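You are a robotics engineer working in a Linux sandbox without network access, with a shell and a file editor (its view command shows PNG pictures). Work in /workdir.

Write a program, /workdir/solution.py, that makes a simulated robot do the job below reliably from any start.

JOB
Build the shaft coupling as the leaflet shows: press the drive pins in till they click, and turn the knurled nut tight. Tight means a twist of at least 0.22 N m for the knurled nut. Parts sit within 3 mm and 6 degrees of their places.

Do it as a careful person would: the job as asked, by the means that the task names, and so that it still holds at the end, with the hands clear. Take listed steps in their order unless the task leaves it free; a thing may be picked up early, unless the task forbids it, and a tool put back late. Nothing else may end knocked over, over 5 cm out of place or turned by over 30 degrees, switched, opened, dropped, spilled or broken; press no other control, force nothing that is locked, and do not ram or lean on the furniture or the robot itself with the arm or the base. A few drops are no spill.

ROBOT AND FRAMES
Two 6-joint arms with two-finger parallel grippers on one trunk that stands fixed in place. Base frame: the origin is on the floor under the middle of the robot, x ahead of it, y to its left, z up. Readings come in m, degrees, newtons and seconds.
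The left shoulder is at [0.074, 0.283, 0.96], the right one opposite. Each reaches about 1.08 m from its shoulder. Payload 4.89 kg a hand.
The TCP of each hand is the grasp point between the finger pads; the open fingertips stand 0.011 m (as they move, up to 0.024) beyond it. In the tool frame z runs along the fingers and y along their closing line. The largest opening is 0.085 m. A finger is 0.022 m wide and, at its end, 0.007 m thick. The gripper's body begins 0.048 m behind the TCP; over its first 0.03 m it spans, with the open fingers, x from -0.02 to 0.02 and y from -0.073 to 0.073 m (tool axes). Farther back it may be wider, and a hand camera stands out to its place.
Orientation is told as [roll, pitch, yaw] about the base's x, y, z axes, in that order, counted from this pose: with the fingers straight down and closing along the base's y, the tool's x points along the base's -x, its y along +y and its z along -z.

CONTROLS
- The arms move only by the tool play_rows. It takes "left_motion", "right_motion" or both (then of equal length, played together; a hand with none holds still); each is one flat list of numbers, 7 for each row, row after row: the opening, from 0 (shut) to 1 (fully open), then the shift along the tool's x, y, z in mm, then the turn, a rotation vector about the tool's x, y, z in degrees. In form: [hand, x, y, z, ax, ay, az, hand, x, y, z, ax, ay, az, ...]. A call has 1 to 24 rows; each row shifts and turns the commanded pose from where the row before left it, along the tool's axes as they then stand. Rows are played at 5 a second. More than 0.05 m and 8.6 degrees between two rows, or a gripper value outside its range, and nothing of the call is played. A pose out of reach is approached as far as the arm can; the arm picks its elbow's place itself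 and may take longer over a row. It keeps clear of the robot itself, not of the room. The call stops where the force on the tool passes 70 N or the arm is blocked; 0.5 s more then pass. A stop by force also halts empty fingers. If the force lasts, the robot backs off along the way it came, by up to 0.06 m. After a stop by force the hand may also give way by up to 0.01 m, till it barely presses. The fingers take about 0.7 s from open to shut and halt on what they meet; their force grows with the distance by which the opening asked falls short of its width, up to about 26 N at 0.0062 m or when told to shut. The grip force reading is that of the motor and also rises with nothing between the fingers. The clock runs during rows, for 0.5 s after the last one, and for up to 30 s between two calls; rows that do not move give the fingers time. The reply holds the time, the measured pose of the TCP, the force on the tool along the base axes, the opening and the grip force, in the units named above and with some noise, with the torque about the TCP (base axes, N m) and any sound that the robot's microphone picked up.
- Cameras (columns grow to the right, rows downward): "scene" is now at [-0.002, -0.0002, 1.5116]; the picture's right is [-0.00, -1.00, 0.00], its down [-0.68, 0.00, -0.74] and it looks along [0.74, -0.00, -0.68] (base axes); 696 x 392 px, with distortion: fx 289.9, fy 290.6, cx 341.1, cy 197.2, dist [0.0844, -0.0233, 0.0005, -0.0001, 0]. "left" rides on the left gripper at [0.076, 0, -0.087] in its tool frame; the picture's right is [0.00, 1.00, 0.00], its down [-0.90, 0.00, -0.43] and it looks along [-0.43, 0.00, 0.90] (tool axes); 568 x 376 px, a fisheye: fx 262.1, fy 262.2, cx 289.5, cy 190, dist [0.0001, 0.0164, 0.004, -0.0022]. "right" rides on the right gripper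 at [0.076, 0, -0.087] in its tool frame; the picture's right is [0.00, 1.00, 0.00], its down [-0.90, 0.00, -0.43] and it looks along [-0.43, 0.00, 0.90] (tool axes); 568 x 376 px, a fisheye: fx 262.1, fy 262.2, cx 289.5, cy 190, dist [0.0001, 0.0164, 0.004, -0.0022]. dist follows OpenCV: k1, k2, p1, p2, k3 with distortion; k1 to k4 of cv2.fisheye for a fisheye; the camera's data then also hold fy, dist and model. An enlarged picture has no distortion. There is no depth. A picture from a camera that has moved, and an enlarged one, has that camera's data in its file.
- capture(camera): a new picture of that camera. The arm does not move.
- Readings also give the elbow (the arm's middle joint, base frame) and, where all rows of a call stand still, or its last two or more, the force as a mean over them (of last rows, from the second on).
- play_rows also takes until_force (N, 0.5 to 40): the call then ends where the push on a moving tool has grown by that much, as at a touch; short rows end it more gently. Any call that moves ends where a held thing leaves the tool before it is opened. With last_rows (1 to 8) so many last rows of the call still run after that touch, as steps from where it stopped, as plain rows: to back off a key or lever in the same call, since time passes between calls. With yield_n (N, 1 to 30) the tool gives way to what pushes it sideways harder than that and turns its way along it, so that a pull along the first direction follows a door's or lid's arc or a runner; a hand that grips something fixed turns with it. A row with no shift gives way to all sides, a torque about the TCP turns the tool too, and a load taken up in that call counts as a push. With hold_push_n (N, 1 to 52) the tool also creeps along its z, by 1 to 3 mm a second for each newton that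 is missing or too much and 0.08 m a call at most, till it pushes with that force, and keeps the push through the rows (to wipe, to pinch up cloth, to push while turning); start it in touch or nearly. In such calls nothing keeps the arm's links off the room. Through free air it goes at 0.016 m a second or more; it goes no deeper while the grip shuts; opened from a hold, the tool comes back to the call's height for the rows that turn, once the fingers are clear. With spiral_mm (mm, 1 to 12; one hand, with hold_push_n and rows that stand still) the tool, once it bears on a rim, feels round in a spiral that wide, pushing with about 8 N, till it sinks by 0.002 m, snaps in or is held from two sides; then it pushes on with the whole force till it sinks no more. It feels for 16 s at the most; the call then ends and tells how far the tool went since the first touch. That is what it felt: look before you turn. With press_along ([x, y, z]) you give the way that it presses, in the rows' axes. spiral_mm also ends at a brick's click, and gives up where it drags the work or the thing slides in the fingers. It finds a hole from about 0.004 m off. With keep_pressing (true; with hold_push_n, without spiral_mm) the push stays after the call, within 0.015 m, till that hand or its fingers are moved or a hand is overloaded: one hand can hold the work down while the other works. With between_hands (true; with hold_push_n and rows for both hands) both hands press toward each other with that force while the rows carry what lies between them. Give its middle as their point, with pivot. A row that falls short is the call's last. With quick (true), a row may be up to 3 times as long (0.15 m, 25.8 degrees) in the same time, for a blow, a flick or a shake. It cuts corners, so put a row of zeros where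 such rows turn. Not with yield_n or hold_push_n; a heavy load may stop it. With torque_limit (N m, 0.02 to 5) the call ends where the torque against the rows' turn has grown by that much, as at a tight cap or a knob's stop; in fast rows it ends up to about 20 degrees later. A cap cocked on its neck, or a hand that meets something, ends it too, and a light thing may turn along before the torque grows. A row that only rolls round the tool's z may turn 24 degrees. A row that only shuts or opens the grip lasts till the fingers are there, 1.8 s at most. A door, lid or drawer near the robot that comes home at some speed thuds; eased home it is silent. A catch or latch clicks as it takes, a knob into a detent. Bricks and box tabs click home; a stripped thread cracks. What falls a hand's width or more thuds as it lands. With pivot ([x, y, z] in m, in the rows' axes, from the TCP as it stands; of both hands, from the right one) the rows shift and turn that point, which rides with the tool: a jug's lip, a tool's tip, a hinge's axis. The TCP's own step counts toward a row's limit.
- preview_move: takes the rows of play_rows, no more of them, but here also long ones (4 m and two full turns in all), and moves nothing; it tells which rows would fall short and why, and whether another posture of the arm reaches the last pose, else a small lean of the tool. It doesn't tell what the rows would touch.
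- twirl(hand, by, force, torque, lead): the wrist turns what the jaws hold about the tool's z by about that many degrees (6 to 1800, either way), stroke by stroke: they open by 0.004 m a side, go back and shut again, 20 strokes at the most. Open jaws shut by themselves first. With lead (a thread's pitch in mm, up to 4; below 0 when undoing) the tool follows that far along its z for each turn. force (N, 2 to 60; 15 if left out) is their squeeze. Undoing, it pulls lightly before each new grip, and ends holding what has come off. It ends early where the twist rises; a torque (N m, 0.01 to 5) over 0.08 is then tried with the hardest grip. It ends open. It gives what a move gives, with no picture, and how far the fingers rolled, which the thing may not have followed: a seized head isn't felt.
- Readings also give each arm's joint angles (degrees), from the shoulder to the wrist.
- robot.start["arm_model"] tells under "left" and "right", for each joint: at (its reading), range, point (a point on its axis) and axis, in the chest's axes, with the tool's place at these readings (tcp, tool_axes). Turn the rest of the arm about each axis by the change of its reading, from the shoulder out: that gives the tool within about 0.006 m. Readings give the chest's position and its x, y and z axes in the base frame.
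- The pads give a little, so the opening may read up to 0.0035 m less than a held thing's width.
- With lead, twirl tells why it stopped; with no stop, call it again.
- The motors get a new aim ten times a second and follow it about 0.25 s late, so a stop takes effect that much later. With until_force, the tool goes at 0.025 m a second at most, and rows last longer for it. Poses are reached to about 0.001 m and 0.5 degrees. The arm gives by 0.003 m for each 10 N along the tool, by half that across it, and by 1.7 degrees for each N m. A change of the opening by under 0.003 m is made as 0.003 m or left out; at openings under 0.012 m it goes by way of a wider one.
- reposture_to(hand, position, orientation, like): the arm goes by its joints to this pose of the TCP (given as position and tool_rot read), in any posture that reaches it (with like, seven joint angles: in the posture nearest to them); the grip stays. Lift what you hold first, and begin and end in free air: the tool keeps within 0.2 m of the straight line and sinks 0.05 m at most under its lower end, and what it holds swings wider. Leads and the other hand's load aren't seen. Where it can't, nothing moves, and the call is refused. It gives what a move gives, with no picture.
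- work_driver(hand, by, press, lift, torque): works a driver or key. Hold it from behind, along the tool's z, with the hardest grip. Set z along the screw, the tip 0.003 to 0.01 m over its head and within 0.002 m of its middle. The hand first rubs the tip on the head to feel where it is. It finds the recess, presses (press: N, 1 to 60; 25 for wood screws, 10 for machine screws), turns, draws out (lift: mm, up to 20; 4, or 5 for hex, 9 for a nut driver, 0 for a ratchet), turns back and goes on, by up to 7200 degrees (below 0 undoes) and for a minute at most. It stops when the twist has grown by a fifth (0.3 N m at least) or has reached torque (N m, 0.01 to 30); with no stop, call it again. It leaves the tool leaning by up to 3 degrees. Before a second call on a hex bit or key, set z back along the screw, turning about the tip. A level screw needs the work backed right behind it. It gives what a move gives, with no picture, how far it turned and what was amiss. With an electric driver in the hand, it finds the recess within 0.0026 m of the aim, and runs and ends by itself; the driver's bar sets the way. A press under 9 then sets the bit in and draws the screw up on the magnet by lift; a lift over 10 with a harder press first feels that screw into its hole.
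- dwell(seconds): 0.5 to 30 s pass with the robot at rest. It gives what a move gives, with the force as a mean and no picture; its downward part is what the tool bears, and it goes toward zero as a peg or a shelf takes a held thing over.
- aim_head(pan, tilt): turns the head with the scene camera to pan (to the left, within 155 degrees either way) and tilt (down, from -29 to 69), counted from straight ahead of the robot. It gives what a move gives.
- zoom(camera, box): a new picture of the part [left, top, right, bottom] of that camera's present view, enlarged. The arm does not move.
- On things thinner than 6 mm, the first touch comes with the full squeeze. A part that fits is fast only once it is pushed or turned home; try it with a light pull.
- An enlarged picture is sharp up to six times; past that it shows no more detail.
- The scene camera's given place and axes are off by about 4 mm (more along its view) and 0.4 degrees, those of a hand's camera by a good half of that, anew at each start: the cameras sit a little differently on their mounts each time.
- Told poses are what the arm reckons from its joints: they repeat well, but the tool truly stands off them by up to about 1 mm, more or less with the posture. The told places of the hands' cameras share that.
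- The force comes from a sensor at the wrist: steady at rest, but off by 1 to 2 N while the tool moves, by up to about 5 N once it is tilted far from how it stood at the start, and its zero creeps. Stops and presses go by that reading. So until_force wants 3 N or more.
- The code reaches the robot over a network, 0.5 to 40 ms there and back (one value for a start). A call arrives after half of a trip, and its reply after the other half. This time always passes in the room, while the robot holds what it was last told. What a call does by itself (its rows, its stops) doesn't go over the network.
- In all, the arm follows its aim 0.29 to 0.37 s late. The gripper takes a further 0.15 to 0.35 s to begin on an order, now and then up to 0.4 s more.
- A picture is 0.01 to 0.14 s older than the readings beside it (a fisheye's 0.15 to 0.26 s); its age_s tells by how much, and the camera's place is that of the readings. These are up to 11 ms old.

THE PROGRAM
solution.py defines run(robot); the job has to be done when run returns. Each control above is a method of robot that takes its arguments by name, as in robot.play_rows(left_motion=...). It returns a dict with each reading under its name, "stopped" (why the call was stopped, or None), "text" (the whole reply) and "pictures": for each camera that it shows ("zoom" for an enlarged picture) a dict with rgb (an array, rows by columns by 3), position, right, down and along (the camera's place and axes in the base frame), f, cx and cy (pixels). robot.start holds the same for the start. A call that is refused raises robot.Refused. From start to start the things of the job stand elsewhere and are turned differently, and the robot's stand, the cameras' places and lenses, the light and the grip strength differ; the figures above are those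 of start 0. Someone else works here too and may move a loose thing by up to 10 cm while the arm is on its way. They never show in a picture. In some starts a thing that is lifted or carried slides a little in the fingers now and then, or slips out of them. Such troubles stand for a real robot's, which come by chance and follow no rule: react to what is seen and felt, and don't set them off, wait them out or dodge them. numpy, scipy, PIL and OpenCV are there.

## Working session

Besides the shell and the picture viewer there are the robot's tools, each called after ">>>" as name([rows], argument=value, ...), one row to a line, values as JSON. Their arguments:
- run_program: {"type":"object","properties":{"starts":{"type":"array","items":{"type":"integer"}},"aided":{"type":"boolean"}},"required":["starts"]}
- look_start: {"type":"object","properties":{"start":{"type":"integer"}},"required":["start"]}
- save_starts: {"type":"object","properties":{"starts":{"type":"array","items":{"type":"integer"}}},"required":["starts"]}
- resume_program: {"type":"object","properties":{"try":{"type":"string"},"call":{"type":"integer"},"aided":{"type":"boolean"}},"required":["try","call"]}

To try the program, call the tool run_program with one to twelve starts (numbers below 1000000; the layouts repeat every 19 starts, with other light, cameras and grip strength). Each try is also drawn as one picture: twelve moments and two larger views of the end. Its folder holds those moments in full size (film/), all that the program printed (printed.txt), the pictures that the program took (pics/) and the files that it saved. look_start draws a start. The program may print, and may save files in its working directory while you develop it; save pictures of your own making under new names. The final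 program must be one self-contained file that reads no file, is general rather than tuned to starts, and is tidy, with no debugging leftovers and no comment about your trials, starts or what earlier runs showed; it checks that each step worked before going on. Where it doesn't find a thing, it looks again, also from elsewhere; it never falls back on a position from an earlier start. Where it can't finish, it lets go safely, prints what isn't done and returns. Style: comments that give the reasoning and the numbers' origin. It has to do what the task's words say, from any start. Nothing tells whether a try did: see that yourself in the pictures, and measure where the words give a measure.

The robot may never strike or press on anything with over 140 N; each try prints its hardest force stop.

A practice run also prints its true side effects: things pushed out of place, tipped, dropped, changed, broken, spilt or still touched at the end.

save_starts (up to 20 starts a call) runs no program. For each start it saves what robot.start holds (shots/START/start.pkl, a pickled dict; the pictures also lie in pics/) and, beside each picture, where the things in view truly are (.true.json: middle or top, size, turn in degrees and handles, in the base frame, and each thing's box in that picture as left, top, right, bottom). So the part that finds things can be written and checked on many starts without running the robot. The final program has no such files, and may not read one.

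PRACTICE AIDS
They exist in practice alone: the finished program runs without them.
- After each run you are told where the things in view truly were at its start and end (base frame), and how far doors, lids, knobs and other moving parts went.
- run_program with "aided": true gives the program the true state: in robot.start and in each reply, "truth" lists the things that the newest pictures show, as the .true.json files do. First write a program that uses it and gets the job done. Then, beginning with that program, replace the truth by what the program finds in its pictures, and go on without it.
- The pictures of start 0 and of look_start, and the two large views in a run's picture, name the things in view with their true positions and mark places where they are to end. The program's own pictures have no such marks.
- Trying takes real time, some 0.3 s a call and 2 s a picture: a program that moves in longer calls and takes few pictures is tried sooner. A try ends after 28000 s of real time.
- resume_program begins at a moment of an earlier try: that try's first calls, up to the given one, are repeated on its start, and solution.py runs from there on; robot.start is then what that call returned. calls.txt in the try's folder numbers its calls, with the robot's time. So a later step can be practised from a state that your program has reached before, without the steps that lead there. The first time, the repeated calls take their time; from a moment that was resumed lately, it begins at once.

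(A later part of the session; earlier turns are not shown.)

```bash
cd /workdir && cat src/b_vision.py; cat dev/debug.py dev/x_drop.py dev/summary.py
```

```text
# ---------------------------------------------------------------- pictures


def sample(image, pixels):
    """Bilinear look-up of an image at pixels (..., 2)."""
    flat = np.ascontiguousarray(pixels.reshape(-1, pixels.shape[-2], 2), np.float32)
    return cv2.remap(image, flat, None, cv2.INTER_LINEAR).reshape(pixels.shape[:-1] + image.shape[2:])


def stitch(overview, tiles, f):
    """Lays enlarged pictures of a camera at rest into its overview, at focal length f. Each was
    exposed by itself, so each is brought to the overview's brightness."""
    centre = np.array([overview["cx"], overview["cy"]]) * f / overview["f"]
    size = tuple(int(n * f / overview["f"]) for n in overview["rgb"].shape[1::-1])

    def spread(picture):
        scale = f / picture["f"]
        M = np.c_[scale * np.eye(2), centre - scale * np.array([picture["cx"], picture["cy"]])]
        return cv2.warpAffine(np.float32(picture["rgb"]), M, size, borderValue=(np.nan,) * 3)

    rgb = whole = np.nan_to_num(spread(overview))
    for tile in map(spread, tiles):
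        gain = np.nanmedian(((whole + 1) / (tile + 1))[::5, ::5], axis=(0, 1))
        rgb = np.where(np.isnan(tile), rgb, tile * gain)
    return dict(overview, rgb=rgb, f=f, cx=centre[0], cy=centre[1])


def shrunk(picture, f):
    """The picture at focal length f, if it is larger than that."""
    scale = min(f / picture["f"], 1.0)
    rgb = cv2.resize(np.float32(picture["rgb"]), None, fx=scale, fy=scale, interpolation=cv2.INTER_AREA)
    cx, cy = ((picture[key] + 0.5) * scale - 0.5 for key in ("cx", "cy"))
    return dict(picture, rgb=rgb, f=picture["f"] * scale, cx=cx, cy=cy)


def gradient_tensor(image):
    """(xx, xy, yy) of the gradient over all channels, and the level of the grain: most of a picture
    is plain, so its median gradient is grain."""
    gx, gy = cv2.Sobel(image, -1, 1, 0) / 8, cv2.Sobel(image, -1, 0, 1) / 8
    xx, xy, yy = (gx * gx).sum(2), (gx * gy).sum(2), (gy * gy).sum(2)
    return np.dstack([xx, xy, yy]), 4 * float(np.median(xx + yy)) + 1.5


def morph(mask, operation, pixels):
    size = 2 * int(round(pixels / 2)) + 1
    return cv2.morphologyEx(mask.astype(np.uint8), operation, np.ones((size, size), np.uint8)) > 0


def largest_patch(mask):
    """The pixels (column, row) of the largest connected patch of a mask."""
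    count, labels, stats, _ = cv2.connectedComponentsWithStats(mask.astype(np.uint8))
    if count < 2:
        return np.zeros((0, 2), int)
    return np.argwhere(labels == 1 + stats[1:, cv2.CC_STAT_AREA].argmax())[:, ::-1]


def hull(points):
    return cv2.convexHull(np.ascontiguousarray(points[:, :2], np.float32))[:, 0]


class View:
    """An enlarged (hence undistorted) picture, with its camera and its edge maps."""

    def __init__(self, picture, mount=np.eye(4), hiders=()):
        self.rgb = np.asarray(picture["rgb"], np.float32)
        self.f, self.centre = picture["f"], np.array([picture["cx"], picture["cy"]])
        axes = np.array([picture["right"], picture["down"], picture["along"]]).T
        self.told = pose(picture["position"], Rotation.from_matrix(axes).as_matrix())
        self.set_mount(mount)
        self.hiders = list(hiders)
        smooth = cv2.GaussianBlur(self.rgb, (0, 0), 1.0)
        self.tensor, self.grain = gradient_tensor(smooth)
        # For finding things, a wider blur is taken off, which drops the soft shadows, and hue is
        # stressed: polished steel differs from the bench in hue more surely than in brightness.
        steps = (smooth - 0.6 * cv2.GaussianBlur(self.rgb, (0, 0), 4.0)) @ np.float32(3.5 * np.eye(3) - 2.5 / 3)
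        tensor, grain = gradient_tensor(steps)
        xx, xy, yy = np.moveaxis(tensor, -1, 0)
        # Edges well above the grain count alike: (cos, sin) of twice their normal's angle.
        self.lines = np.dstack([xx - yy, 2 * xy]) / (xx + yy + grain + 10)[..., None]
        self.soft_lines = cv2.GaussianBlur(self.lines, (0, 0), 1.0)

    def set_mount(self, mount):
        """mount: the camera's true pose within its told one."""
        self.T = self.told @ mount
        self.eye = self.T[:3, 3]

    def project(self, points):
        local = (points - self.eye) @ self.T[:3, :3]
        return local[..., :2] / np.maximum(local[..., 2:], 1e-3) * self.f + self.centre

    def on_plane(self, pixels, height):
        way = (np.asarray(pixels, float) - self.centre) / self.f @ self.T[:3, :2].T + self.T[:3, 2]
        return self.eye + way * (height - self.eye[2]) / np.minimum(way[..., 2:], -1e-3)

    def pixel_size(self, point):
        return float((point - self.eye) @ self.T[:3, 2]) / self.f

    def shows(self, points, hiders=(), border=4):
        pixels = self.project(points)
        seen = ((pixels > border) & (pixels < np.array(self.rgb.shape[1::-1]) - 1 - border)).all(1)
        for thing in [*self.hiders, *hiders]:
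            seen[seen] = ~thing.hides(points[seen], self.eye)
        return seen

    def cover(self, things, grow=0.0):
        """The mask of what the things, grown by so much, cover in the picture."""
        mask = np.zeros(self.rgb.shape[:2], np.uint8)
        for thing in things:
            for points in thing.hulls(grow):
                # What reaches behind the camera is cut off 1 cm before it.
                depth = (points - self.eye) @ self.T[:3, 2] - 0.01
                front = depth > 0
                share = depth[front, None] / (depth[front, None] - depth[~front])
                cuts = points[front, None] + (points[~front] - points[front, None]) * share[..., None]
                if front.any():
                    pixels = self.project(np.vstack([points[front], cuts.reshape(-1, 3)]))
                    cv2.fillConvexPoly(mask, np.int32(hull(pixels).round()), 1)
        return mask > 0

    def outline(self, parts, hiders=(), stride=1):
        """The visible edge points of the parts, the edges' normals in the picture, and weights:
        a contour always shows, a crease only where its faces are lit differently."""
        edges = []
        for part in parts:
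            points, tangents, contour = part.shape.edges(apply(inverse(part.T), self.eye))
            edges.append((apply(part.T, points), tangents @ part.T[:3, :3].T, np.where(contour, 1, 0.2)))
        points, tangents, weights = (np.concatenate(e)[::stride] for e in zip(*edges))
        seen = self.shows(points, [*hiders, *parts])
        points, tangents = points[seen], tangents[seen]
        along = unit(self.project(points + 0.01 * MM * tangents) - self.project(points))
        return points, np.c_[-along[:, 1], along[:, 0]], weights[seen]

    def without(self, parts):
        """The view with the edges of these parts wiped off its maps."""
        points, normals, _ = self.outline(parts)
        view, keep = copy.copy(self), np.ones(self.rgb.shape[:2], np.uint8)
        for point, (x, y) in zip(points, normals):
            ends = self.project(point) + np.array([[-y, x], [y, -x]]) * 2 * MM / self.pixel_size(point)
            cv2.line(keep, *(tuple(int(round(v)) for v in end) for end in ends), 0, 3)
        view.lines, view.soft_lines = self.lines * keep[..., None], self.soft_lines * keep[..., None]
        return view

    @staticmethod
    def agreement(pixels, normals, weights, lines):
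        """Mean agreement, -1 to 1, of the picture's edges with the expected ones."""
        doubled = np.c_[normals[:, 0] ** 2 - normals[:, 1] ** 2, 2 * normals[:, 0] * normals[:, 1]]
        return (sample(lines, pixels) * np.float32(doubled * weights[:, None])).sum((-2, -1)) / weights.sum()

    def score(self, parts, hiders=()):
        points, normals, weights = self.outline(parts, hiders)
        return float(self.agreement(self.project(points), normals, weights, self.lines)) if len(points) > 20 else 0.0

    def search(self, parts, span, hiders=(), ways=(X, Y), tint=None):
        """(score, shift): the shift along two ways, within span, that best lays the parts' edges on
        the picture's, and, given a map of their hue (0 to 1), the parts on that hue."""
        points, normals, weights = self.outline(parts, hiders, 1 + sum(len(p.shape.points) for p in parts) // 400)
        if len(points) < 15:
            return -1.0, np.zeros(3)
        pixels, grids = self.project(points), []
        rates = [(self.project(points + way * MM) - pixels) / MM for way in ways]
        for rate in rates:
            n = int(span * np.linalg.norm(rate, axis=1).mean() / 2) + 1  # steps of two pixels
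            grids.append(np.linspace(-span, span, 2 * min(n, 45) + 1))
        shifts = np.stack(np.meshgrid(*grids), -1).reshape(-1, 2)
        moved = np.float32(pixels) + np.tensordot(np.float32(shifts), np.float32(rates), 1)
        scores = self.agreement(moved, normals, weights, self.soft_lines)
        if tint is not None:
            scores += 0.5 * sample(tint, 0.7 * moved + 0.3 * moved.mean(1, keepdims=True)).mean(1)
        return float(scores.max()), shifts[scores.argmax()] @ np.array(ways)

    def match(self, points, normals, reach):
        """For each edge point the nearest strong edge along its normal: (found, pixels)."""
        steps = np.arange(-reach, reach + 0.1, 0.5)
        pixels = self.project(points)
        xx, xy, yy = np.moveaxis(sample(self.tensor, pixels[:, None] + normals[:, None] * steps[:, None]), -1, 0)
        nx, ny = normals[:, :1], normals[:, 1:]
        power = xx * nx * nx + 2 * xy * nx * ny + yy * ny * ny
        strength = np.sqrt(np.maximum(power, 0))
        a, b, c = strength[:, :-2], strength[:, 1:-1], strength[:, 2:]
        peak = (b > a) & (b >= c) & (power > np.maximum(self.grain, 0.7 * (xx + yy)))[:, 1:-1]
        k = np.argmax(peak * np.sqrt(b) * np.exp(-(steps[1:-1] / reach) ** 2), 1)
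        a, b, c, found = (v[np.arange(len(k)), k] for v in (a, b, c, peak))
        offset = steps[k + 1] + 0.25 * (a - c) / np.minimum(a - 2 * b + c, -1e-6)
        return found, pixels + normals * offset[:, None]

    def refine(self, parts, slack, hiders=(), frame=np.eye(3), about=None):
        """The rigid motion that fits the parts' edges to the picture. slack: how far the parts may
        be off along (mm) and about (degrees) the frame's axes; 0 locks that freedom."""
        slack, total = np.asarray(slack, float), np.eye(4)
        free = np.flatnonzero(slack)
        about = parts[0].middle if about is None else about

        def motion(x):
            full = np.zeros(6)
            full[free] = x
            return shifted(turned(np.eye(4), rot(frame @ full[3:]), about), frame @ full[:3] * MM)

        x = np.zeros(len(free))
        for reach in (4, 3, 2, 2):
            points, normals, _ = self.outline([part.moved(total) for part in parts], hiders)
            if len(points) < 20:
                break
            found, pixels = self.match(points, normals, reach)
            rest, pixels, normals = apply(inverse(total), points[found]), pixels[found], normals[found]
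            x = robust_fit(lambda v: ((self.project(apply(motion(v), rest)) - pixels) * normals).sum(1),
                           x, slack[free], reach / 4)
            total = motion(x)
        return total


def robust_fit(errors, x, slack, spread):
    """Gauss-Newton with Cauchy weights on errors(x), in pixels; slack holds x near 0. Neighbouring
    edge points err together, so they are weighed as if good to 2 pixels each."""
    for _ in range(6):
        e = errors(x)
        J = np.transpose([(errors(x + 0.01 * d) - e) / 0.01 for d in np.eye(len(x))])
        weight = 0.25 / (1 + (e / spread) ** 2)
        x = x - np.linalg.solve(J.T @ (J * weight[:, None]) + np.diag(slack ** -2.0),
                                J.T @ (weight * e) + x / slack ** 2)
    return x


import os, time, pickle
np.set_printoptions(suppress=True, linewidth=200)
_dev = {'n': 0, 'calls': 0, 'clock': 0}
def dbg(*a):
    with open('log.txt', 'a') as f: print('[%d %.0fs]' % (_dev['calls'], _dev['clock']), *a, file=f)
def dev_call(job, control, args, reply):
    if not _dev['calls']: pickle.dump(job.robot.start, open('start.pkl', 'wb'))
    if 'spiral_mm' in args or control == 'twirl': open('texts.txt', 'a').write('[%d] %s\n\n' % (_dev['calls'] + 1, reply['text']))
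    _dev['calls'] += 1; _dev['clock'] = reply.get('clock', _dev['clock'])
    h = [l for l in reply['text'].splitlines() if l.startswith('heard')]
    if [l for l in h if l != 'heard: snap' or 'hold_push_n' not in args] or (reply.get('stopped') and 'as much as was asked' not in reply['stopped'] and 'it sank' not in reply['stopped'] and control != 'twirl') or 'short' in reply['text']:
        dbg('   *', control, (reply.get('stopped') or '')[:110], h, [l[-60:] for l in reply['text'].splitlines() if 'short' in l])
    if control == 'zoom': _dev['pic'] = reply['pictures']['zoom']
def dev_truth(job, part):
    ts = [t for t in job.reading.get('truth') or [] if t['name'] == part.kind]
    if not ts: return ''
    t = min(ts, key=lambda t: gap(t['centre'], part.middle)); return 'err', ((part.middle - t['centre']) / MM).round(1)
def dev_view(job, v, name, arm=None):
    b = job.bench; im = np.uint8(np.clip(v.rgb[..., ::-1], 0, 255)).copy()
    held = [arm.held.moved(arm.T)] if arm and arm.held else []
    for p in b.coupling() + b.loose + held:
        if not v.shows(p.skin()).any(): continue
        pts = v.outline([p], [t for t in b.things(but=[p, b.mat]) + held if t is not p and gap(t.middle, p.middle) < .15])[0]
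        for u in v.project(pts): cv2.circle(im, tuple(int(k) for k in u.round()), 0, (255, 0, 255) if p in held else (0, 255, 255), -1)
    for t in [b.mat, b.rack, b.leaflet] + b.strange:
        cv2.polylines(im, [np.int32(hull(np.clip(v.project(t.hulls()[0]), -1e4, 1e4)))], True, (0, 0, 255) if t in b.strange else (255, 255, 0))
    cv2.putText(im, '%d %s' % (_dev['calls'], name), (5, 18), 0, .6, (255, 255, 255), 2)
    cv2.imwrite('v%04d_%s.jpg' % (_dev['calls'], name), im)
    if name in ('scene', 'around', 'find'): dbg(name, [sum(p.kind == k for p in b.loose) for k in NEEDED], [(p.kind, p.middle.round(3), p.axis.round(2)) for p in b.loose if p.perched or abs(p.axis[2]) < .9], 'strange', [s.middle.round(2) for s in b.strange])
    state = dict(base=b.base.T, fitted=[(p.kind, p.T) for p in b.fitted], loose=[(p.kind, p.T) for p in b.loose], seats=[(p.kind, p.T) for p in b.free_seats], height=b.height, mat_colour=b.mat_colour, perched=[p.perched for p in b.loose], truth=job.reading.get('truth'),
                 boxes={k: (getattr(b, k).T, getattr(b, k).half) for k in ('mat', 'rack', 'leaflet', 'top')}, mounts=[a.mount for a in job.arms], shift=job.scene_shift,
                 reading={k: x for k, x in job.reading.items() if k not in ('pictures', 'truth')}, held=[(p.kind, p.T) for p in held], T=v.T, told=v.told, f=v.f, centre=v.centre,
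                 hiders=[(h.T, h.half) for h in v.hiders if isinstance(h, Box)], png=cv2.imencode('.png', np.uint8(np.clip(v.rgb, 0, 255)))[1], parked=[a.parked for a in job.arms])
    pickle.dump(state, open('s%04d_%s.pkl' % (_dev['calls'], name), 'wb'))

_put = Job.put
def put(self, arm, places):
    if 'rng' not in _dev: _dev['rng'] = np.random.default_rng(int(abs(self.robot.start['pictures']['scene']['position'][2]) * 1e7) + 1); _dev['drops'] = {}
    rng, kind = _dev['rng'], arm.held.kind
    if places[0] in self.bench.free_seats and _dev['drops'].get(kind, 0) < (2 if NEEDED[kind] > 1 else 1) and rng.random() < (0.2 if NEEDED[kind] > 1 else 0.4):
        _, place, T, short = self.planner.best_place(arm, arm.held, arm.width, places)
        poses = place and self.planner.route(arm, shifted(T, self.planner.approach(place) * Z))
        if poses and len(poses) > 2:
            _dev['drops'][kind] = _dev['drops'].get(kind, 0) + 1
            k = max(1, len(poses) - rng.integers(0, 3)) if rng.random() < 0.6 else rng.integers(1, len(poses))
            self.carry(arm, lambda: arm.move(*poses[:k], rest=0))
            dbg('INJECT', kind, (arm.held.moved(arm.T).middle - self.bench.base.foot).round(3))
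            arm.asked = arm.width + 0.008
            arm.move(*poses[k:k + 2], rest=3)
            raise Lost
    return _put(self, arm, places)
Job.put = put
import sys,glob,re,os
# usage: summary.py RUNNUMBER [full]: anomalies of each try
for d in sorted(glob.glob('/workdir/runs/%03d_*'%int(sys.argv[1])),key=lambda d:int(d.split('start')[-1])):
    L=open(d+'/log.txt').read().splitlines() if os.path.exists(d+'/log.txt') else []
    n=int(d.split('start')[-1]); print('#####',os.path.basename(d),'layout',n%19,L[-1].split(']')[0] if L else '',open(d+'/printed.txt').read().strip()[-300:].replace('\n',' | '))
    last=''
    for l in L:
        w=(l.split('] ',1)+['lowered'])[1]; odd=False
        if w.startswith('=='): last=l; odd='SPOT' in w or abs(int(re.search(r'tilt (-?\d+)',w)[1]))>30
        elif w.startswith('coupling'): odd=float(w.split()[1])<.45
        elif w.startswith('held ') and 'not' not in w:
            v=[abs(float(x)) for x in re.findall(r'-?\d+\.\d*',w)]; odd=v[0]<.45 or max(v[1:])>2
        elif w.startswith('sight'): odd=float(w.split()[1])<.42
        elif w.startswith('inspect'):
            v=[abs(float(x)) for x in re.findall(r'-?\d+\.\d*',w)]; odd=v[0]<.45 or max(v[1:])>1.3
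        elif w.startswith('pressed'): odd='snap' not in w or 'True' in w
        elif w.startswith('twirl'): odd='None' not in w and 'torque asked' not in w
        elif w.startswith(('lowered','gripped','calibrated','touch','force')): odd=False
        elif w.startswith('scene'): odd='[6, 6, 1, 1, 1, 1, 1] [] strange []' not in w
        else: odd=True
        if odd:
            if last and last!=l: print('  ',last[:60])
            last=''; print('    ',re.sub(r'array|  +',' ',l)[:200])
```

```bash
cd /workdir && ls runs | grep 022; awk '/^#####/{p=($2 ~ /start(213|216)$/)} p' tmp/s22.txt | cut -c1-190 | head -170
```

```text
022_start210
022_start211
022_start212
022_start213
022_start214
022_start215
022_start216
022_start217
022_start218
022_start219
022_start220
022_start221
##### 022_start213 layout 4  Stopped: Unfinished('no rubber bush is to be seen where a hand can take it') | Not done: 1 x rubber bush, 1 x spacer ring, 1 x hub flange, 1 x collared bush, 1 x
   [136 252s] == drive pin left tilt 0 cost 0.4 [0.708 0.219 0.
     [144 267s] * play_rows stopped in row 5 (left hand): the held thing left the tool; the commanded pose is now the measured one [] []
     [144 267s] LOST at [0.751 0.145 0.849]
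     [149 275s] around [1, 6, 1, 1, 1, 1, 1] [('drive pin',  ([0.733, 0.23 , 0.747]),  ([ 0.21, 0.97, -0.09]))] strange []
     [149 275s] == drive pin left tilt -50 cost 6.3 [0.733 0.23 0.747] 
     [159 296s] held 0.72 [-0.5 -0.2 2.5] [-0.1 0.8 -0.2]
     [165 304s] pressed 22 False -11.4 [-3.7 -0.9 14.3] 
     [166 320s] pressed 30 True -0.5 [ -6.7 -10. 4.2] 
   [197 366s] == rubber bush left tilt 0 cost 0.7 [0.82  0.359 
     [202 377s] * play_rows stopped in row 1 (left hand): the held thing left the tool; the commanded pose is now the measured one [] []
   [244 441s] == rubber bush left tilt 0 cost 0.7 [0.618 0.191 
     [270 478s] inspect 0.96 [-0.1 -0.1 1.9]
   [290 507s] == rubber bush left tilt 0 cost 1.1 [ 0.639 -0.04
     [307 531s] INJECT rubber bush [-0.006 -0.027 0.138]
     [308 532s] * play_rows ['heard: thud'] []
     [308 532s] LOST at [ 0.817 -0.021 0.918]
     [313 540s] around [0, 0, 1, 1, 1, 1, 1] [] strange []
     [323 548s] scene [0, 0, 1, 1, 1, 1, 1] [] strange []
     [326 556s] inspect 0.14 [ 0.3 0.1 -3.3]
     [326 556s] find [0, 1, 1, 1, 1, 1, 1] [('rubber bush',  ([ 0.78 , -0.022, 0.773]),  ([-1. , 0.06, 0.02]))] strange []
     [326 556s] == rubber bush left tilt 10 cost 7.7 [ 0.78 -0.022 0.773] SPOT [0.725 0.171 0.751]
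     [333 581s] * play_rows stopped in row 1 (left hand): the held thing left the tool; the commanded pose is now the measured one [] []
     [334 581s] held not seen 0.25
     [334 581s] LOST at [ 0.762 -0.034 0.849]
     [339 589s] around [0, 0, 1, 1, 1, 1, 1] [] strange []
     [349 597s] scene [0, 0, 1, 1, 1, 1, 1] [] strange []
     [352 605s] inspect 0.13 [ 0.2 0. -3.1]
     [352 605s] find [0, 1, 1, 1, 1, 1, 1] [('rubber bush',  ([ 0.784, -0.021, 0.773]),  ([-0.99, -0.14, 0.01]))] strange []
     [352 605s] == rubber bush left tilt 10 cost 9.7 [ 0.784 -0.021 0.773] SPOT [0.725 0.171 0.751]
     [367 643s] == rubber bush right tilt -50 cost 6.6 [0.715 0.175 0.751] 
     [377 671s] INJECT rubber bush [ 0.04 -0.02 0.076]
     [378 672s] LOST at [ 0.822 -0.036 0.833]
     [383 681s] around [0, 0, 1, 1, 1, 1, 1] [] strange [ ([ 0.83, -0.05, 0.75])]
     [393 688s] scene [0, 0, 1, 1, 1, 1, 1] [] strange []
     [396 697s] inspect 0.05 [-0.3 0. -2.3]
     [396 697s] find [0, 1, 1, 1, 1, 1, 1] [('rubber bush',  ([0.74 , 0.024, 0.796]),  ([-0.03, -0.13, 0.99]))] strange []
   [396 697s] == rubber bush left tilt 0 cost 1.4 [0.74  0.024 
     [398 706s] not there
     [399 706s] around [0, 0, 1, 1, 1, 1, 1] [] strange []
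     [409 713s] scene [0, 0, 1, 1, 1, 1, 1] [] strange []
     [412 722s] inspect 0.08 [ 0.3 0.1 -3.2]
     [412 722s] find [0, 1, 1, 1, 1, 1, 1] [('rubber bush',  ([ 0.797, -0.016, 0.773]),  ([-0.97, -0.26, -0.01]))] strange []
     [422 738s] scene [0, 0, 1, 1, 1, 1, 1] [] strange []
     [425 746s] inspect 0.07 [ 0.2 -0. -3.2]
     [425 746s] find [0, 1, 1, 1, 1, 1, 1] [('rubber bush',  ([ 0.797, -0.016, 0.773]),  ([-0.97, -0.26, -0.01]))] strange []
     [425 746s] Traceback (most recent call last):
##### 022_start216 layout 7 [445 766s Stopped: Unfinished('there is no room to set the rubber bush down') | Not done: 1 x rubber bush, 1 x spacer ring, 1 x hub flange, 1 x collared bush, 1 x
   [39 77s] == drive pin left tilt 10 cost 1.7 [0.957 0.238 0.7
     [51 108s] held 0.67 [-0.2 -0.9 4.4] [ 0. 0.5 -0. ]
   [273 473s] == rubber bush right tilt 0 cost 1.8 [0.648 0.062
     [298 520s] held 0.73 [-3.6 0. 3.7] [ 0.1 -2.2 -0. ]
     [311 536s] inspect 0.44 [ 0.4 0.1 -3. ]
     [311 536s] TAMP
     [318 546s] inspect 0.38 [ 0. 0. -0.9]
     [328 554s] scene [0, 1, 1, 1, 1, 1, 1] [('rubber bush',  ([ 0.874, -0.083, 0.752]),  ([-0.36, -0.93, 0. ]))] strange []
     [328 554s] == rubber bush right tilt -30 cost 9.9 [ 0.874 -0.083 0.752] SPOT [ 0.745 -0.23 0.741]
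     [331 563s] not there
     [332 563s] around [0, 1, 1, 1, 1, 1, 2] [('knurled nut',  ([ 0.851, -0.026, 0.761]),  ([-0.99, 0.1 , 0. ]))] strange [ ([ 0.7 , -0.1 , 0.75]),  ([0.86, 0.01, 0.75])]
     [342 574s] scene [0, 1, 1, 1, 1, 1, 2] [('knurled nut',  ([ 0.851, -0.026, 0.761]),  ([-0.99, 0.1 , 0. ]))] strange []
     [345 584s] inspect 0.25 [ 0. -0. 6.2]
     [345 584s] find [0, 1, 1, 1, 1, 1, 1] [('rubber bush',  ([ 0.85 , -0.078, 0.756]),  ([-0.66, -0.75, 0. ]))] strange [ ([0.77, 0.03, 0.75]),  ([0.83, 0.01, 0.75])]
     [345 584s] == rubber bush right tilt 0 cost 6.3 [ 0.85 -0.078 0.756] SPOT [ 0.756 -0.227 0.752]
     [353 603s] held not seen 0.25
     [353 603s] LOST at [ 0.747 -0.236 0.801]
     [358 611s] around [0, 0, 1, 1, 1, 1, 1] [] strange [ ([0.77, 0.03, 0.75]),  ([0.83, 0.01, 0.75]),  ([ 0.87, -0.05, 0.75])]
     [367 617s] scene [0, 0, 1, 1, 1, 1, 1] [] strange []
     [370 625s] inspect 0.26 [ 0. -0.1 6.4]
     [370 625s] find [0, 1, 1, 1, 1, 1, 1] [('rubber bush',  ([ 0.848, -0.077, 0.756]),  ([-0.66, -0.75, 0. ]))] strange [ ([0.77, 0.03, 0.75]),  ([0.83, 0.01, 0.75])]
     [370 625s] == rubber bush right tilt 0 cost 6.7 [ 0.848 -0.077 0.756] SPOT [ 0.756 -0.227 0.752]
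     [372 633s] sight 0.35 [ 0.843 -0.087 0.756] [-4.9 -9.2 -0. ] [-0.66 -0.75 0. ] ('err',  ([ 18.3, -9.7, -37.4]))
     [378 643s] held not seen 0.25
     [378 643s] LOST at [ 0.745 -0.23 0.802]
     [383 652s] around [0, 0, 1, 1, 1, 1, 1] [] strange [ ([0.77, 0.03, 0.75]),  ([0.83, 0.01, 0.75]),  ([ 0.86, -0.14, 0.75])]
     [392 657s] scene [0, 0, 1, 1, 1, 1, 1] [] strange []
     [395 666s] inspect 0.06 [ 0.3 -0. -1.2]
     [395 666s] find [0, 1, 1, 1, 1, 1, 1] [('rubber bush',  ([ 0.803, -0.089, 0.774]),  ([-0.11, -0.99, 0.02]))] strange [ ([0.77, 0.03, 0.75])]
     [395 666s] == rubber bush right tilt -40 cost 12.5 [ 0.803 -0.089 0.774] SPOT [ 0.756 -0.227 0.752]
     [403 693s] held not seen 0.25
     [403 693s] LOST at [ 0.744 -0.241 0.81 ]
     [408 701s] around [0, 1, 1, 1, 1, 1, 1] [('rubber bush',  ([ 0.713, -0.226, 0.752]),  ([-0.28, 0.96, 0. ]))] strange [ ([0.77, 0.03, 0.75])]
     [408 701s] == rubber bush right tilt -95 cost 9.7 [ 0.713 -0.226 0.752] SPOT [ 0.756 -0.242 0.752]
     [422 725s] == rubber bush right tilt -50 cost 6.1 [ 0.745 -0.245 0.752] 
     [429 738s] INJECT rubber bush [-0.003 -0.121 0.063]
     [430 740s] LOST at [ 0.784 -0.151 0.848]
     [435 748s] around [0, 1, 1, 1, 1, 1, 1] [('rubber bush',  ([ 0.835, -0.158, 0.752]),  ([-0.2 , 0.98, 0. ]))] strange []
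     [435 748s] == rubber bush right tilt 70 cost 7.7 [ 0.835 -0.158 0.752] SPOT [ 0.756 -0.227 0.752]
     [444 766s] held 0.81 [ 0.5 -0.1 -1.9] [ 0.1 -13.4 0. ]
     [445 766s] PUT ASIDE
     [445 766s] Traceback (most recent call last):
     [445 766s] PUT ASIDE
```

```bash
cd /workdir && awk '/^#####/{p=($2 ~ /start(217|218|221)$/)} p' tmp/s22.txt | cut -c1-170 | head -230
```

```text
##### 022_start217 layout 8  Stopped: Unfinished('a collared bush would not go in') | Not done: 1 x collared bush, 1 x thick washer, 1 x knurled nut
   [132 230s] == drive pin left tilt 0 cost 0.3 [0.623 0.063 0.
     [140 244s] INJECT drive pin [0.038 0.022 0.061]
     [141 246s] LOST at [0.818 0.122 0.82 ]
     [146 253s] around [0, 6, 1, 1, 1, 1, 1] [] strange [ ([0.78, 0.33, 0.75])]
     [156 261s] scene [1, 6, 1, 1, 1, 1, 1] [('drive pin',  ([0.862, 0.129, 0.751]),  ([-0.98, -0.17, -0.09]))] strange []
     [156 261s] == drive pin left tilt -95 cost 10.9 [0.862 0.129 0.751] SPOT [ 0.655 -0.108 0.749]
     [159 270s] not there
     [160 270s] around [0, 6, 1, 1, 1, 1, 1] [] strange []
     [170 277s] scene [0, 6, 1, 1, 1, 1, 1] [] strange []
     [173 285s] inspect 0.66 [-0.2 0.2 9.7]
     [173 285s] find [1, 6, 1, 1, 1, 1, 1] [('drive pin',  ([0.818, 0.123, 0.779]),  ([0. , 0.02, 1. ]))] strange []
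   [220 360s] == rubber bush left tilt 0 cost 0.7 [0.668 0.43  
     [238 388s] * play_rows stopped in row 1 (left hand): the held thing left the tool; the commanded pose is now the measured one [] []
   [302 483s] == rubber bush left tilt 0 cost 1.0 [0.711 0.311 
     [313 501s] INJECT rubber bush [-0.037 0.021 0.054]
     [314 503s] LOST at [0.743 0.123 0.832]
     [319 511s] around [0, 1, 1, 1, 1, 1, 1] [] strange [ ([0.74, 0.15, 0.75])]
     [329 518s] scene [0, 1, 1, 1, 1, 1, 1] [] strange []
     [332 526s] inspect 0.64 [ 0.3 -0. 20.3]
     [332 526s] inspect 0.11 [ 0. 0.1 -3. ]
     [332 526s] find [0, 2, 1, 1, 1, 1, 1] [('rubber bush',  ([0.744, 0.122, 0.796]),  ([ 0.24, -0.05, 0.97]))] strange []
     [332 526s] TAMP
     [339 543s] inspect 0.61 [ 0.2 0.1 20.3]
     [349 550s] scene [0, 1, 1, 1, 1, 1, 1] [] strange []
     [352 558s] inspect 0.66 [ 0.3 -0.1 27.5]
     [352 558s] inspect 0.09 [-0.3 0.1 -2.6]
     [352 558s] find [0, 2, 1, 1, 1, 1, 1] [('rubber bush',  ([0.744, 0.122, 0.796]),  ([ 0.22, -0.06, 0.97]))] strange []
   [391 618s] == spacer ring left tilt 0 cost 6.0 [0.638 0.    
     [400 637s] INJECT spacer ring [0.001 0. 0.094]
     [401 638s] LOST at [0.78 0.1 0.876]
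     [406 647s] around [0, 0, 0, 1, 1, 1, 1] [] strange []
     [416 654s] scene [0, 0, 0, 1, 1, 1, 1] [] strange []
     [419 662s] inspect 0.52 [-0.7 -0.2 44.9]
     [419 662s] find [0, 0, 1, 1, 1, 1, 1] [('spacer ring',  ([0.781, 0.099, 0.807]),  ([-0.47, 0.62, 0.63]))] strange []
     [419 662s] == spacer ring left tilt -20 cost 9.1 [0.781 0.099 0.807] SPOT [0.705 0.279 0.758]
     [421 680s] not there
     [422 680s] around [0, 0, 0, 1, 1, 1, 1] [] strange []
     [432 688s] scene [0, 0, 0, 1, 1, 1, 1] [] strange []
     [435 696s] inspect 0.53 [-0.7 -0.3 44.9]
     [435 696s] find [0, 0, 1, 1, 1, 1, 1] [('spacer ring',  ([0.781, 0.099, 0.806]),  ([-0.53, 0.58, 0.61]))] strange []
     [435 696s] == spacer ring left tilt -20 cost 9.1 [0.781 0.099 0.806] SPOT [0.705 0.279 0.758]
     [437 714s] not there
     [438 714s] around [0, 0, 0, 1, 1, 1, 1] [] strange []
     [448 722s] scene [0, 0, 0, 1, 1, 1, 1] [] strange []
     [451 729s] inspect 0.53 [-0.7 -0.2 45. ]
     [451 729s] find [0, 0, 1, 1, 1, 1, 1] [('spacer ring',  ([0.783, 0.098, 0.803]),  ([-0.57, -0.01, 0.82]))] strange []
     [451 729s] == spacer ring right tilt 30 cost 11.4 [0.783 0.098 0.803] SPOT [0.705 0.279 0.758]
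     [464 774s] held 0.38 [ 0.3 -0.3 -1.2] [ 0.1 1.6 -0.1]
     [470 784s] == spacer ring right tilt -40 cost 10.0 [0.7 0.28 0.758] 
   [488 815s] == hub flange right tilt 0 cost 1.9 [ 0.844 -0.17
     [496 833s] INJECT hub flange [-0.001 0. 0.126]
     [497 834s] LOST at [0.78 0.101 0.893]
     [502 842s] around [0, 0, 0, 0, 1, 1, 1] [] strange [ ([0.81, 0.03, 0.75]),  ([0.74, 0.03, 0.75])]
     [512 851s] scene [0, 0, 0, 0, 1, 1, 1] [] strange [ ([0.86, 0.15, 0.75]),  ([0.85, 0.06, 0.75])]
     [515 859s] inspect 0.84 [0.6 0.3 1.5]
     [515 859s] find [0, 0, 0, 0, 1, 1, 1] [] strange [ ([0.86, 0.09, 0.75]),  ([0.83, 0.04, 0.75])]
   [515 859s] == collared bush right tilt 0 cost 3.1 [ 0.675 -0
     [525 886s] INJECT collared bush [-0.006 -0.023 0.105]
     [526 887s] LOST at [0.78 0.1 0.9 ]
     [531 895s] around [0, 0, 0, 0, 0, 1, 1] [] strange []
     [541 903s] scene [0, 0, 0, 0, 1, 1, 1] [] strange []
   [541 903s] == collared bush left tilt 0 cost 2.7 [0.862 0.11
     [544 913s] not there
     [545 913s] around [0, 0, 0, 0, 0, 1, 1] [] strange []
     [555 920s] scene [0, 0, 0, 0, 0, 1, 1] [] strange []
     [558 928s] inspect 0.27 [ 0.4 0.1 26.1]
     [558 928s] find [0, 0, 0, 0, 0, 1, 1] [] strange []
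     [560 946s] inspect 0.46 [ 0.5 -0.1 31.5]
     [560 946s] find [0, 0, 0, 0, 1, 1, 1] [('collared bush',  ([0.719, 0.163, 0.769]),  ([ 0.95, -0. , -0.31]))] strange []
     [560 946s] == collared bush left tilt 10 cost 9.8 [0.719 0.163 0.769] SPOT [0.688 0.276 0.753]
     [562 969s] not there
     [563 969s] around [0, 0, 0, 0, 0, 1, 1] [] strange []
     [572 975s] scene [0, 0, 0, 0, 0, 1, 1] [] strange []
     [575 983s] inspect 0.27 [ 0.4 0. 26.6]
     [575 983s] find [0, 0, 0, 0, 0, 1, 1] [] strange []
     [577 1000s] inspect 0.47 [ 0.5 -0.1 31.3]
     [577 1000s] find [0, 0, 0, 0, 1, 1, 1] [('collared bush',  ([0.719, 0.163, 0.77 ]),  ([ 0.95, -0.01, -0.31]))] strange []
     [577 1000s] == collared bush left tilt 10 cost 9.8 [0.719 0.163 0.77 ] SPOT [0.688 0.276 0.753]
     [579 1024s] not there
     [580 1024s] around [0, 0, 0, 0, 0, 1, 1] [] strange []
     [589 1029s] scene [0, 0, 0, 0, 0, 1, 1] [] strange []
     [592 1038s] inspect 0.23 [ 0.3 0. 26. ]
     [592 1038s] find [0, 0, 0, 0, 0, 1, 1] [] strange []
     [594 1056s] inspect 0.45 [ 0.4 -0.1 31.5]
     [594 1056s] find [0, 0, 0, 0, 0, 1, 1] [] strange []
     [597 1079s] inspect 0.50 [-0.6 0.1 19.3]
     [597 1079s] find [0, 0, 0, 0, 0, 1, 1] [] strange []
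     [601 1104s] find [0, 0, 0, 0, 0, 1, 1] [] strange []
     [603 1107s] find [0, 0, 0, 0, 0, 1, 1] [] strange []
     [605 1111s] find [0, 0, 0, 0, 0, 1, 1] [] strange []
     [607 1114s] find [0, 0, 0, 0, 0, 1, 1] [] strange [ ([ 1.12, -0.12, 0.75])]
     [609 1118s] find [0, 0, 0, 0, 0, 1, 1] [] strange [ ([ 1.12, -0.12, 0.75]),  ([0.85, 0.2 , 0.75]),  ([0.86, 0.01, 0.75])]
     [611 1122s] find [0, 0, 0, 0, 0, 1, 1] [] strange [ ([0.8 , 0.23, 0.75]),  ([0.82, 0.03, 0.75])]
     [615 1134s] find [0, 0, 0, 0, 0, 1, 1] [] strange [ ([0.82, 0.03, 0.75])]
     [617 1137s] find [0, 0, 0, 0, 0, 1, 1] [] strange [ ([0.82, 0.03, 0.75])]
     [619 1142s] find [0, 0, 0, 0, 0, 1, 1] [] strange [ ([0.82, 0.03, 0.75])]
     [621 1145s] find [0, 0, 0, 0, 0, 1, 1] [] strange [ ([0.82, 0.03, 0.75]),  ([1.1 , 0.29, 0.75])]
     [630 1150s] scene [0, 0, 0, 0, 0, 1, 1] [] strange []
     [633 1159s] inspect 0.23 [ 0.4 0.1 26. ]
     [633 1159s] find [0, 0, 0, 0, 0, 1, 1] [] strange []
     [635 1179s] inspect 0.47 [ 0.3 -0.1 31.4]
     [635 1179s] find [0, 0, 0, 0, 1, 1, 1] [('collared bush',  ([0.719, 0.163, 0.769]),  ([ 0.95, -0.01, -0.31]))] strange []
     [635 1179s] == collared bush left tilt 10 cost 9.8 [0.719 0.163 0.769] SPOT [0.688 0.276 0.753]
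     [637 1204s] not there
     [638 1204s] around [0, 0, 0, 0, 0, 1, 1] [] strange []
     [647 1210s] scene [0, 0, 0, 0, 0, 1, 1] [] strange []
     [650 1218s] inspect 0.34 [-0.4 -0. 28.9]
     [650 1218s] find [0, 0, 0, 0, 0, 1, 1] [] strange []
     [652 1236s] inspect 0.47 [ 0.5 -0.2 31.3]
     [652 1236s] find [0, 0, 0, 0, 1, 1, 1] [('collared bush',  ([0.719, 0.163, 0.769]),  ([ 0.95, -0.01, -0.31]))] strange []
     [652 1236s] == collared bush left tilt 10 cost 9.9 [0.719 0.163 0.769] SPOT [0.688 0.276 0.753]
     [654 1260s] not there
     [655 1260s] around [0, 0, 0, 0, 0, 1, 1] [] strange []
     [664 1265s] scene [0, 0, 0, 0, 0, 1, 1] [] strange []
     [667 1274s] inspect 0.26 [ 0.3 0. 26.1]
     [667 1274s] find [0, 0, 0, 0, 0, 1, 1] [] strange []
     [669 1291s] inspect 0.47 [ 0.5 -0.1 31.4]
     [669 1291s] find [0, 0, 0, 0, 0, 1, 1] [] strange []
     [672 1317s] inspect 0.52 [-0.6 0.1 19.3]
     [672 1317s] find [0, 0, 0, 0, 0, 1, 1] [] strange []
     [676 1344s] find [0, 0, 0, 0, 0, 1, 1] [] strange []
     [678 1347s] find [0, 0, 0, 0, 0, 1, 1] [] strange []
     [680 1351s] find [0, 0, 0, 0, 0, 1, 1] [] strange []
     [682 1354s] find [0, 0, 0, 0, 0, 1, 1] [] strange [ ([ 1.12, -0.12, 0.75])]
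     [684 1359s] find [0, 0, 0, 0, 0, 1, 1] [] strange [ ([ 1.12, -0.12, 0.75]),  ([0.85, 0.01, 0.75])]
     [686 1362s] find [0, 0, 0, 0, 0, 1, 1] [] strange [ ([0.8 , 0.23, 0.75]),  ([0.82, 0.03, 0.75])]
     [690 1375s] find [0, 0, 0, 0, 0, 1, 1] [] strange [ ([0.82, 0.03, 0.75])]
     [692 1378s] find [0, 0, 0, 0, 0, 1, 1] [] strange [ ([0.82, 0.03, 0.75])]
     [694 1383s] find [0, 0, 0, 0, 0, 1, 1] [] strange [ ([0.82, 0.03, 0.75])]
     [696 1386s] find [0, 0, 0, 0, 0, 1, 1] [] strange [ ([0.82, 0.03, 0.75]),  ([1.1 , 0.29, 0.75])]
     [705 1392s] scene [0, 0, 0, 0, 0, 1, 1] [] strange []
     [708 1400s] inspect 0.26 [ 0.4 0.1 26.4]
     [708 1400s] find [0, 0, 0, 0, 0, 1, 1] [] strange []
     [710 1422s] inspect 0.47 [ 0.4 -0.1 31.3]
     [710 1422s] find [0, 0, 0, 0, 1, 1, 1] [('collared bush',  ([0.719, 0.163, 0.769]),  ([ 0.95, -0.01, -0.31]))] strange []
     [710 1422s] == collared bush left tilt 10 cost 9.9 [0.719 0.163 0.769] SPOT [0.688 0.276 0.753]
     [712 1450s] not there
     [713 1450s] around [0, 0, 0, 0, 0, 1, 1] [] strange []
     [722 1456s] scene [0, 0, 0, 0, 0, 1, 1] [] strange []
     [725 1465s] inspect 0.24 [ 0.4 0.1 26. ]
     [725 1465s] find [0, 0, 0, 0, 0, 1, 1] [] strange []
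     [727 1484s] inspect 0.47 [ 0.5 -0.1 31.2]
     [727 1484s] find [0, 0, 0, 0, 1, 1, 1] [('collared bush',  ([0.744, 0.134, 0.808]),  ([0.01, 0.83, 0.56]))] strange []
     [727 1484s] == collared bush left tilt 10 cost 10.5 [0.744 0.134 0.808] SPOT [0.67 0.28 0.739]
     [729 1503s] not there
     [730 1503s] around [0, 0, 0, 0, 0, 1, 1] [] strange []
     [739 1510s] scene [0, 0, 0, 0, 0, 1, 1] [] strange []
     [742 1518s] inspect 0.29 [ 0.4 -0. 27.2]
     [742 1518s] find [0, 0, 0, 0, 0, 1, 1] [] strange []
     [744 1537s] inspect 0.47 [ 0.4 -0.1 31.4]
     [744 1537s] find [0, 0, 0, 0, 1, 1, 1] [('collared bush',  ([0.719, 0.163, 0.769]),  ([ 0.95, -0. , -0.31]))] strange []
     [744 1537s] == collared bush left tilt 10 cost 9.9 [0.719 0.163 0.769] SPOT [0.688 0.276 0.753]
     [746 1561s] not there
     [747 1561s] around [0, 0, 0, 0, 0, 1, 1] [] strange []
     [756 1567s] scene [0, 0, 0, 0, 0, 1, 1] [] strange []
     [759 1575s] inspect 0.27 [ 0.4 0. 27.1]
     [759 1575s] find [0, 0, 0, 0, 0, 1, 1] [] strange []
     [761 1591s] inspect 0.46 [ 0.5 -0.1 31.3]
     [761 1591s] find [0, 0, 0, 0, 1, 1, 1] [('collared bush',  ([0.719, 0.163, 0.769]),  ([ 0.95, -0. , -0.31]))] strange []
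     [761 1591s] == collared bush left tilt 10 cost 9.9 [0.719 0.163 0.769] SPOT [0.688 0.276 0.753]
     [763 1616s] not there
     [764 1616s] around [0, 0, 0, 0, 0, 1, 1] [] strange []
     [773 1622s] scene [0, 0, 0, 0, 0, 1, 1] [] strange []
     [776 1630s] inspect 0.25 [ 0.4 0.1 26.3]
     [776 1630s] find [0, 0, 0, 0, 0, 1, 1] [] strange []
     [778 1648s] inspect 0.47 [ 0.3 -0.1 31.5]
     [778 1648s] find [0, 0, 0, 0, 1, 1, 1] [('collared bush',  ([0.718, 0.163, 0.769]),  ([ 0.95, -0. , -0.31]))] strange []
     [778 1648s] == collared bush left tilt 10 cost 9.8 [0.718 0.163 0.769] SPOT [0.688 0.276 0.753]
     [780 1671s] not there
     [781 1671s] around [0, 0, 0, 0, 0, 1, 1] [] strange []
     [790 1677s] scene [0, 0, 0, 0, 0, 1, 1] [] strange []
     [793 1685s] inspect 0.31 [-0.1 -0.1 28.9]
     [793 1685s] find [0, 0, 0, 0, 0, 1, 1] [] strange []
     [795 1702s] inspect 0.45 [ 0.5 -0.1 31.4]
     [795 1702s] find [0, 0, 0, 0, 1, 1, 1] [('collared bush',  ([0.719, 0.163, 0.769]),  ([ 0.95, -0.01, -0.31]))] strange []
     [795 1702s] == collared bush left tilt 10 cost 9.8 [0.719 0.163 0.769] SPOT [0.688 0.276 0.753]
     [797 1725s] not there
     [798 1725s] around [0, 0, 0, 0, 0, 1, 1] [] strange []
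     [807 1731s] scene [0, 0, 0, 0, 0, 1, 1] [] strange []
     [810 1740s] inspect 0.28 [ 0.4 -0. 27.3]
     [810 1740s] find [0, 0, 0, 0, 0, 1, 1] [] strange []
     [812 1760s] inspect 0.46 [ 0.5 -0.1 31.5]
     [812 1760s] find [0, 0, 0, 0, 1, 1, 1] [('collared bush',  ([0.719, 0.163, 0.769]),  ([ 0.95, -0.01, -0.32]))] strange []
     [812 1760s] == collared bush left tilt 10 cost 9.9 [0.719 0.163 0.769] SPOT [0.688 0.276 0.753]
     [814 1787s] not there
     [815 1787s] around [0, 0, 0, 0, 0, 1, 1] [] strange []
     [815 1787s] Traceback (most recent call last):
##### 022_start218 layout 9  Stopped: Unfinished('a hub flange would not go in') | Not done: 1 x hub flange, 1 x collared bush, 1 x thick washer, 1 x knurled nut
   [78 154s] == drive pin left tilt 0 cost 0.3 [0.719 0.221 0.7
     [86 171s] * play_rows stopped in row 20 (left hand): the held thing left the tool; the commanded pose is now the measured one [] []
     [86 171s] LOST at [ 0.78 -0.045 0.821]
     [91 180s] around [3, 6, 1, 1, 1, 1, 1] [] strange []
     [101 187s] scene [3, 6, 1, 1, 1, 1, 1] [] strange []
     [104 196s] inspect 0.06 [-0.2 -0.1 -3.2]
     [104 196s] inspect 0.25 [-0.2 0.1 -1.7]
     [104 196s] inspect -0.11 [ 0.2 0. 14.4]
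     [104 196s] inspect 0.18 [ 0.2 -0. 1.9]
     [104 196s] find [4, 6, 1, 1, 1, 1, 1] [('drive pin',  ([ 0.778, -0.038, 0.768]),  ([-0.17, 0.98, -0.06]))] strange []
     [104 196s] == drive pin right tilt 0 cost 4.8 [ 0.778 -0.038 0.768] SPOT [ 0.81 -0.302 0.749]
     [111 220s] * play_rows stopped in row 6 (right hand): the held thing left the tool; the commanded pose is now the measured one [] []
     [111 220s] LOST at [ 0.779 -0.039 0.838]
     [116 229s] around [3, 6, 1, 1, 1, 1, 1] [] strange [ ([ 0.79, -0.08, 0.75])]
     [126 237s] scene [3, 6, 1, 1, 1, 1, 1] [] strange [ ([ 0.78, -0.08, 0.75])]
     [129 246s] inspect 0.05 [-0.2 -0.1 -3.5]
     [129 246s] inspect 0.24 [-0.1 0. -1.9]
     [129 246s] inspect 0.16 [ 0.2 -0. 6.1]
     [129 246s] inspect 0.16 [ 0.2 -0. 0.8]
     [129 246s] find [3, 6, 1, 1, 1, 1, 1] [] strange [ ([ 0.77, -0.08, 0.75])]
     [131 255s] find [4, 6, 1, 1, 1, 1, 1] [('drive pin',  ([ 0.774, -0.074, 0.757]),  ([0.06, 0.79, 0.61]))] strange []
     [131 255s] == drive pin right tilt 10 cost 5.5 [ 0.774 -0.074 0.757] SPOT [ 0.79 -0.305 0.739]
     [140 282s] held 0.45 [ 4.2 -0.4 -3.1] [-0.1 8. -0.2]
     [143 284s] held 0.73 [-3.1 -0.3 3. ] [ 0.1 -8.2 0.2]
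   [189 362s] == drive pin left tilt 0 cost 0.6 [0.889 0.121 0.
     [197 381s] INJECT drive pin [-0.037 -0.022 0.035]
     [198 382s] LOST at [ 0.743 -0.023 0.819]
     [203 391s] around [2, 6, 1, 1, 1, 1, 1] [('drive pin',  ([ 0.664, -0.012, 0.747]),  ([-1. , 0.03, -0.09]))] strange []
     [203 391s] == drive pin right tilt -110 cost 12.3 [ 0.664 -0.012 0.747] SPOT [ 0.66 -0.317 0.749]
     [208 406s] sight 0.20 [ 0.669 -0.01 0.747] [4.5 1.3 0. ] [ 0.96 -0.26 -0.09] ('err',  ([-2. , -2.3, -1. ]))
     [208 406s] not there
     [209 406s] around [2, 6, 1, 1, 1, 1, 1] [('drive pin',  ([ 0.671, -0.01 , 0.747]),  ([ 1. , -0.01, -0.09]))] strange []
     [227 439s] == drive pin right tilt -30 cost 8.7 [ 0.671 -0.01 0.747] SPOT [ 0.79 -0.305 0.739]
     [230 448s] sight 0.26 [ 0.67 -0.008 0.747] [-0.7 1.4 -0. ] [ 1. -0.02 -0.09] ('err',  ([-1.2, -0.3, -1.1]))
     [238 469s] held not seen 0.25
   [244 478s] == drive pin right tilt 0 cost 0.4 [ 0.79  -0.305
     [246 482s] not there
     [247 482s] around [1, 6, 1, 1, 1, 1, 1] [('drive pin',  ([ 0.758, -0.351, 0.747]),  ([ 0.77, -0.64, -0.09]))] strange []
     [247 482s] == drive pin right tilt -50 cost 6.6 [ 0.758 -0.351 0.747] SPOT [ 0.79 -0.32 0.739]
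   [280 544s] == rubber bush left tilt 0 cost 1.3 [0.793 0.426 
     [287 566s] * play_rows stopped in row 1 (left hand): the held thing left the tool; the commanded pose is now the measured one [] []
```

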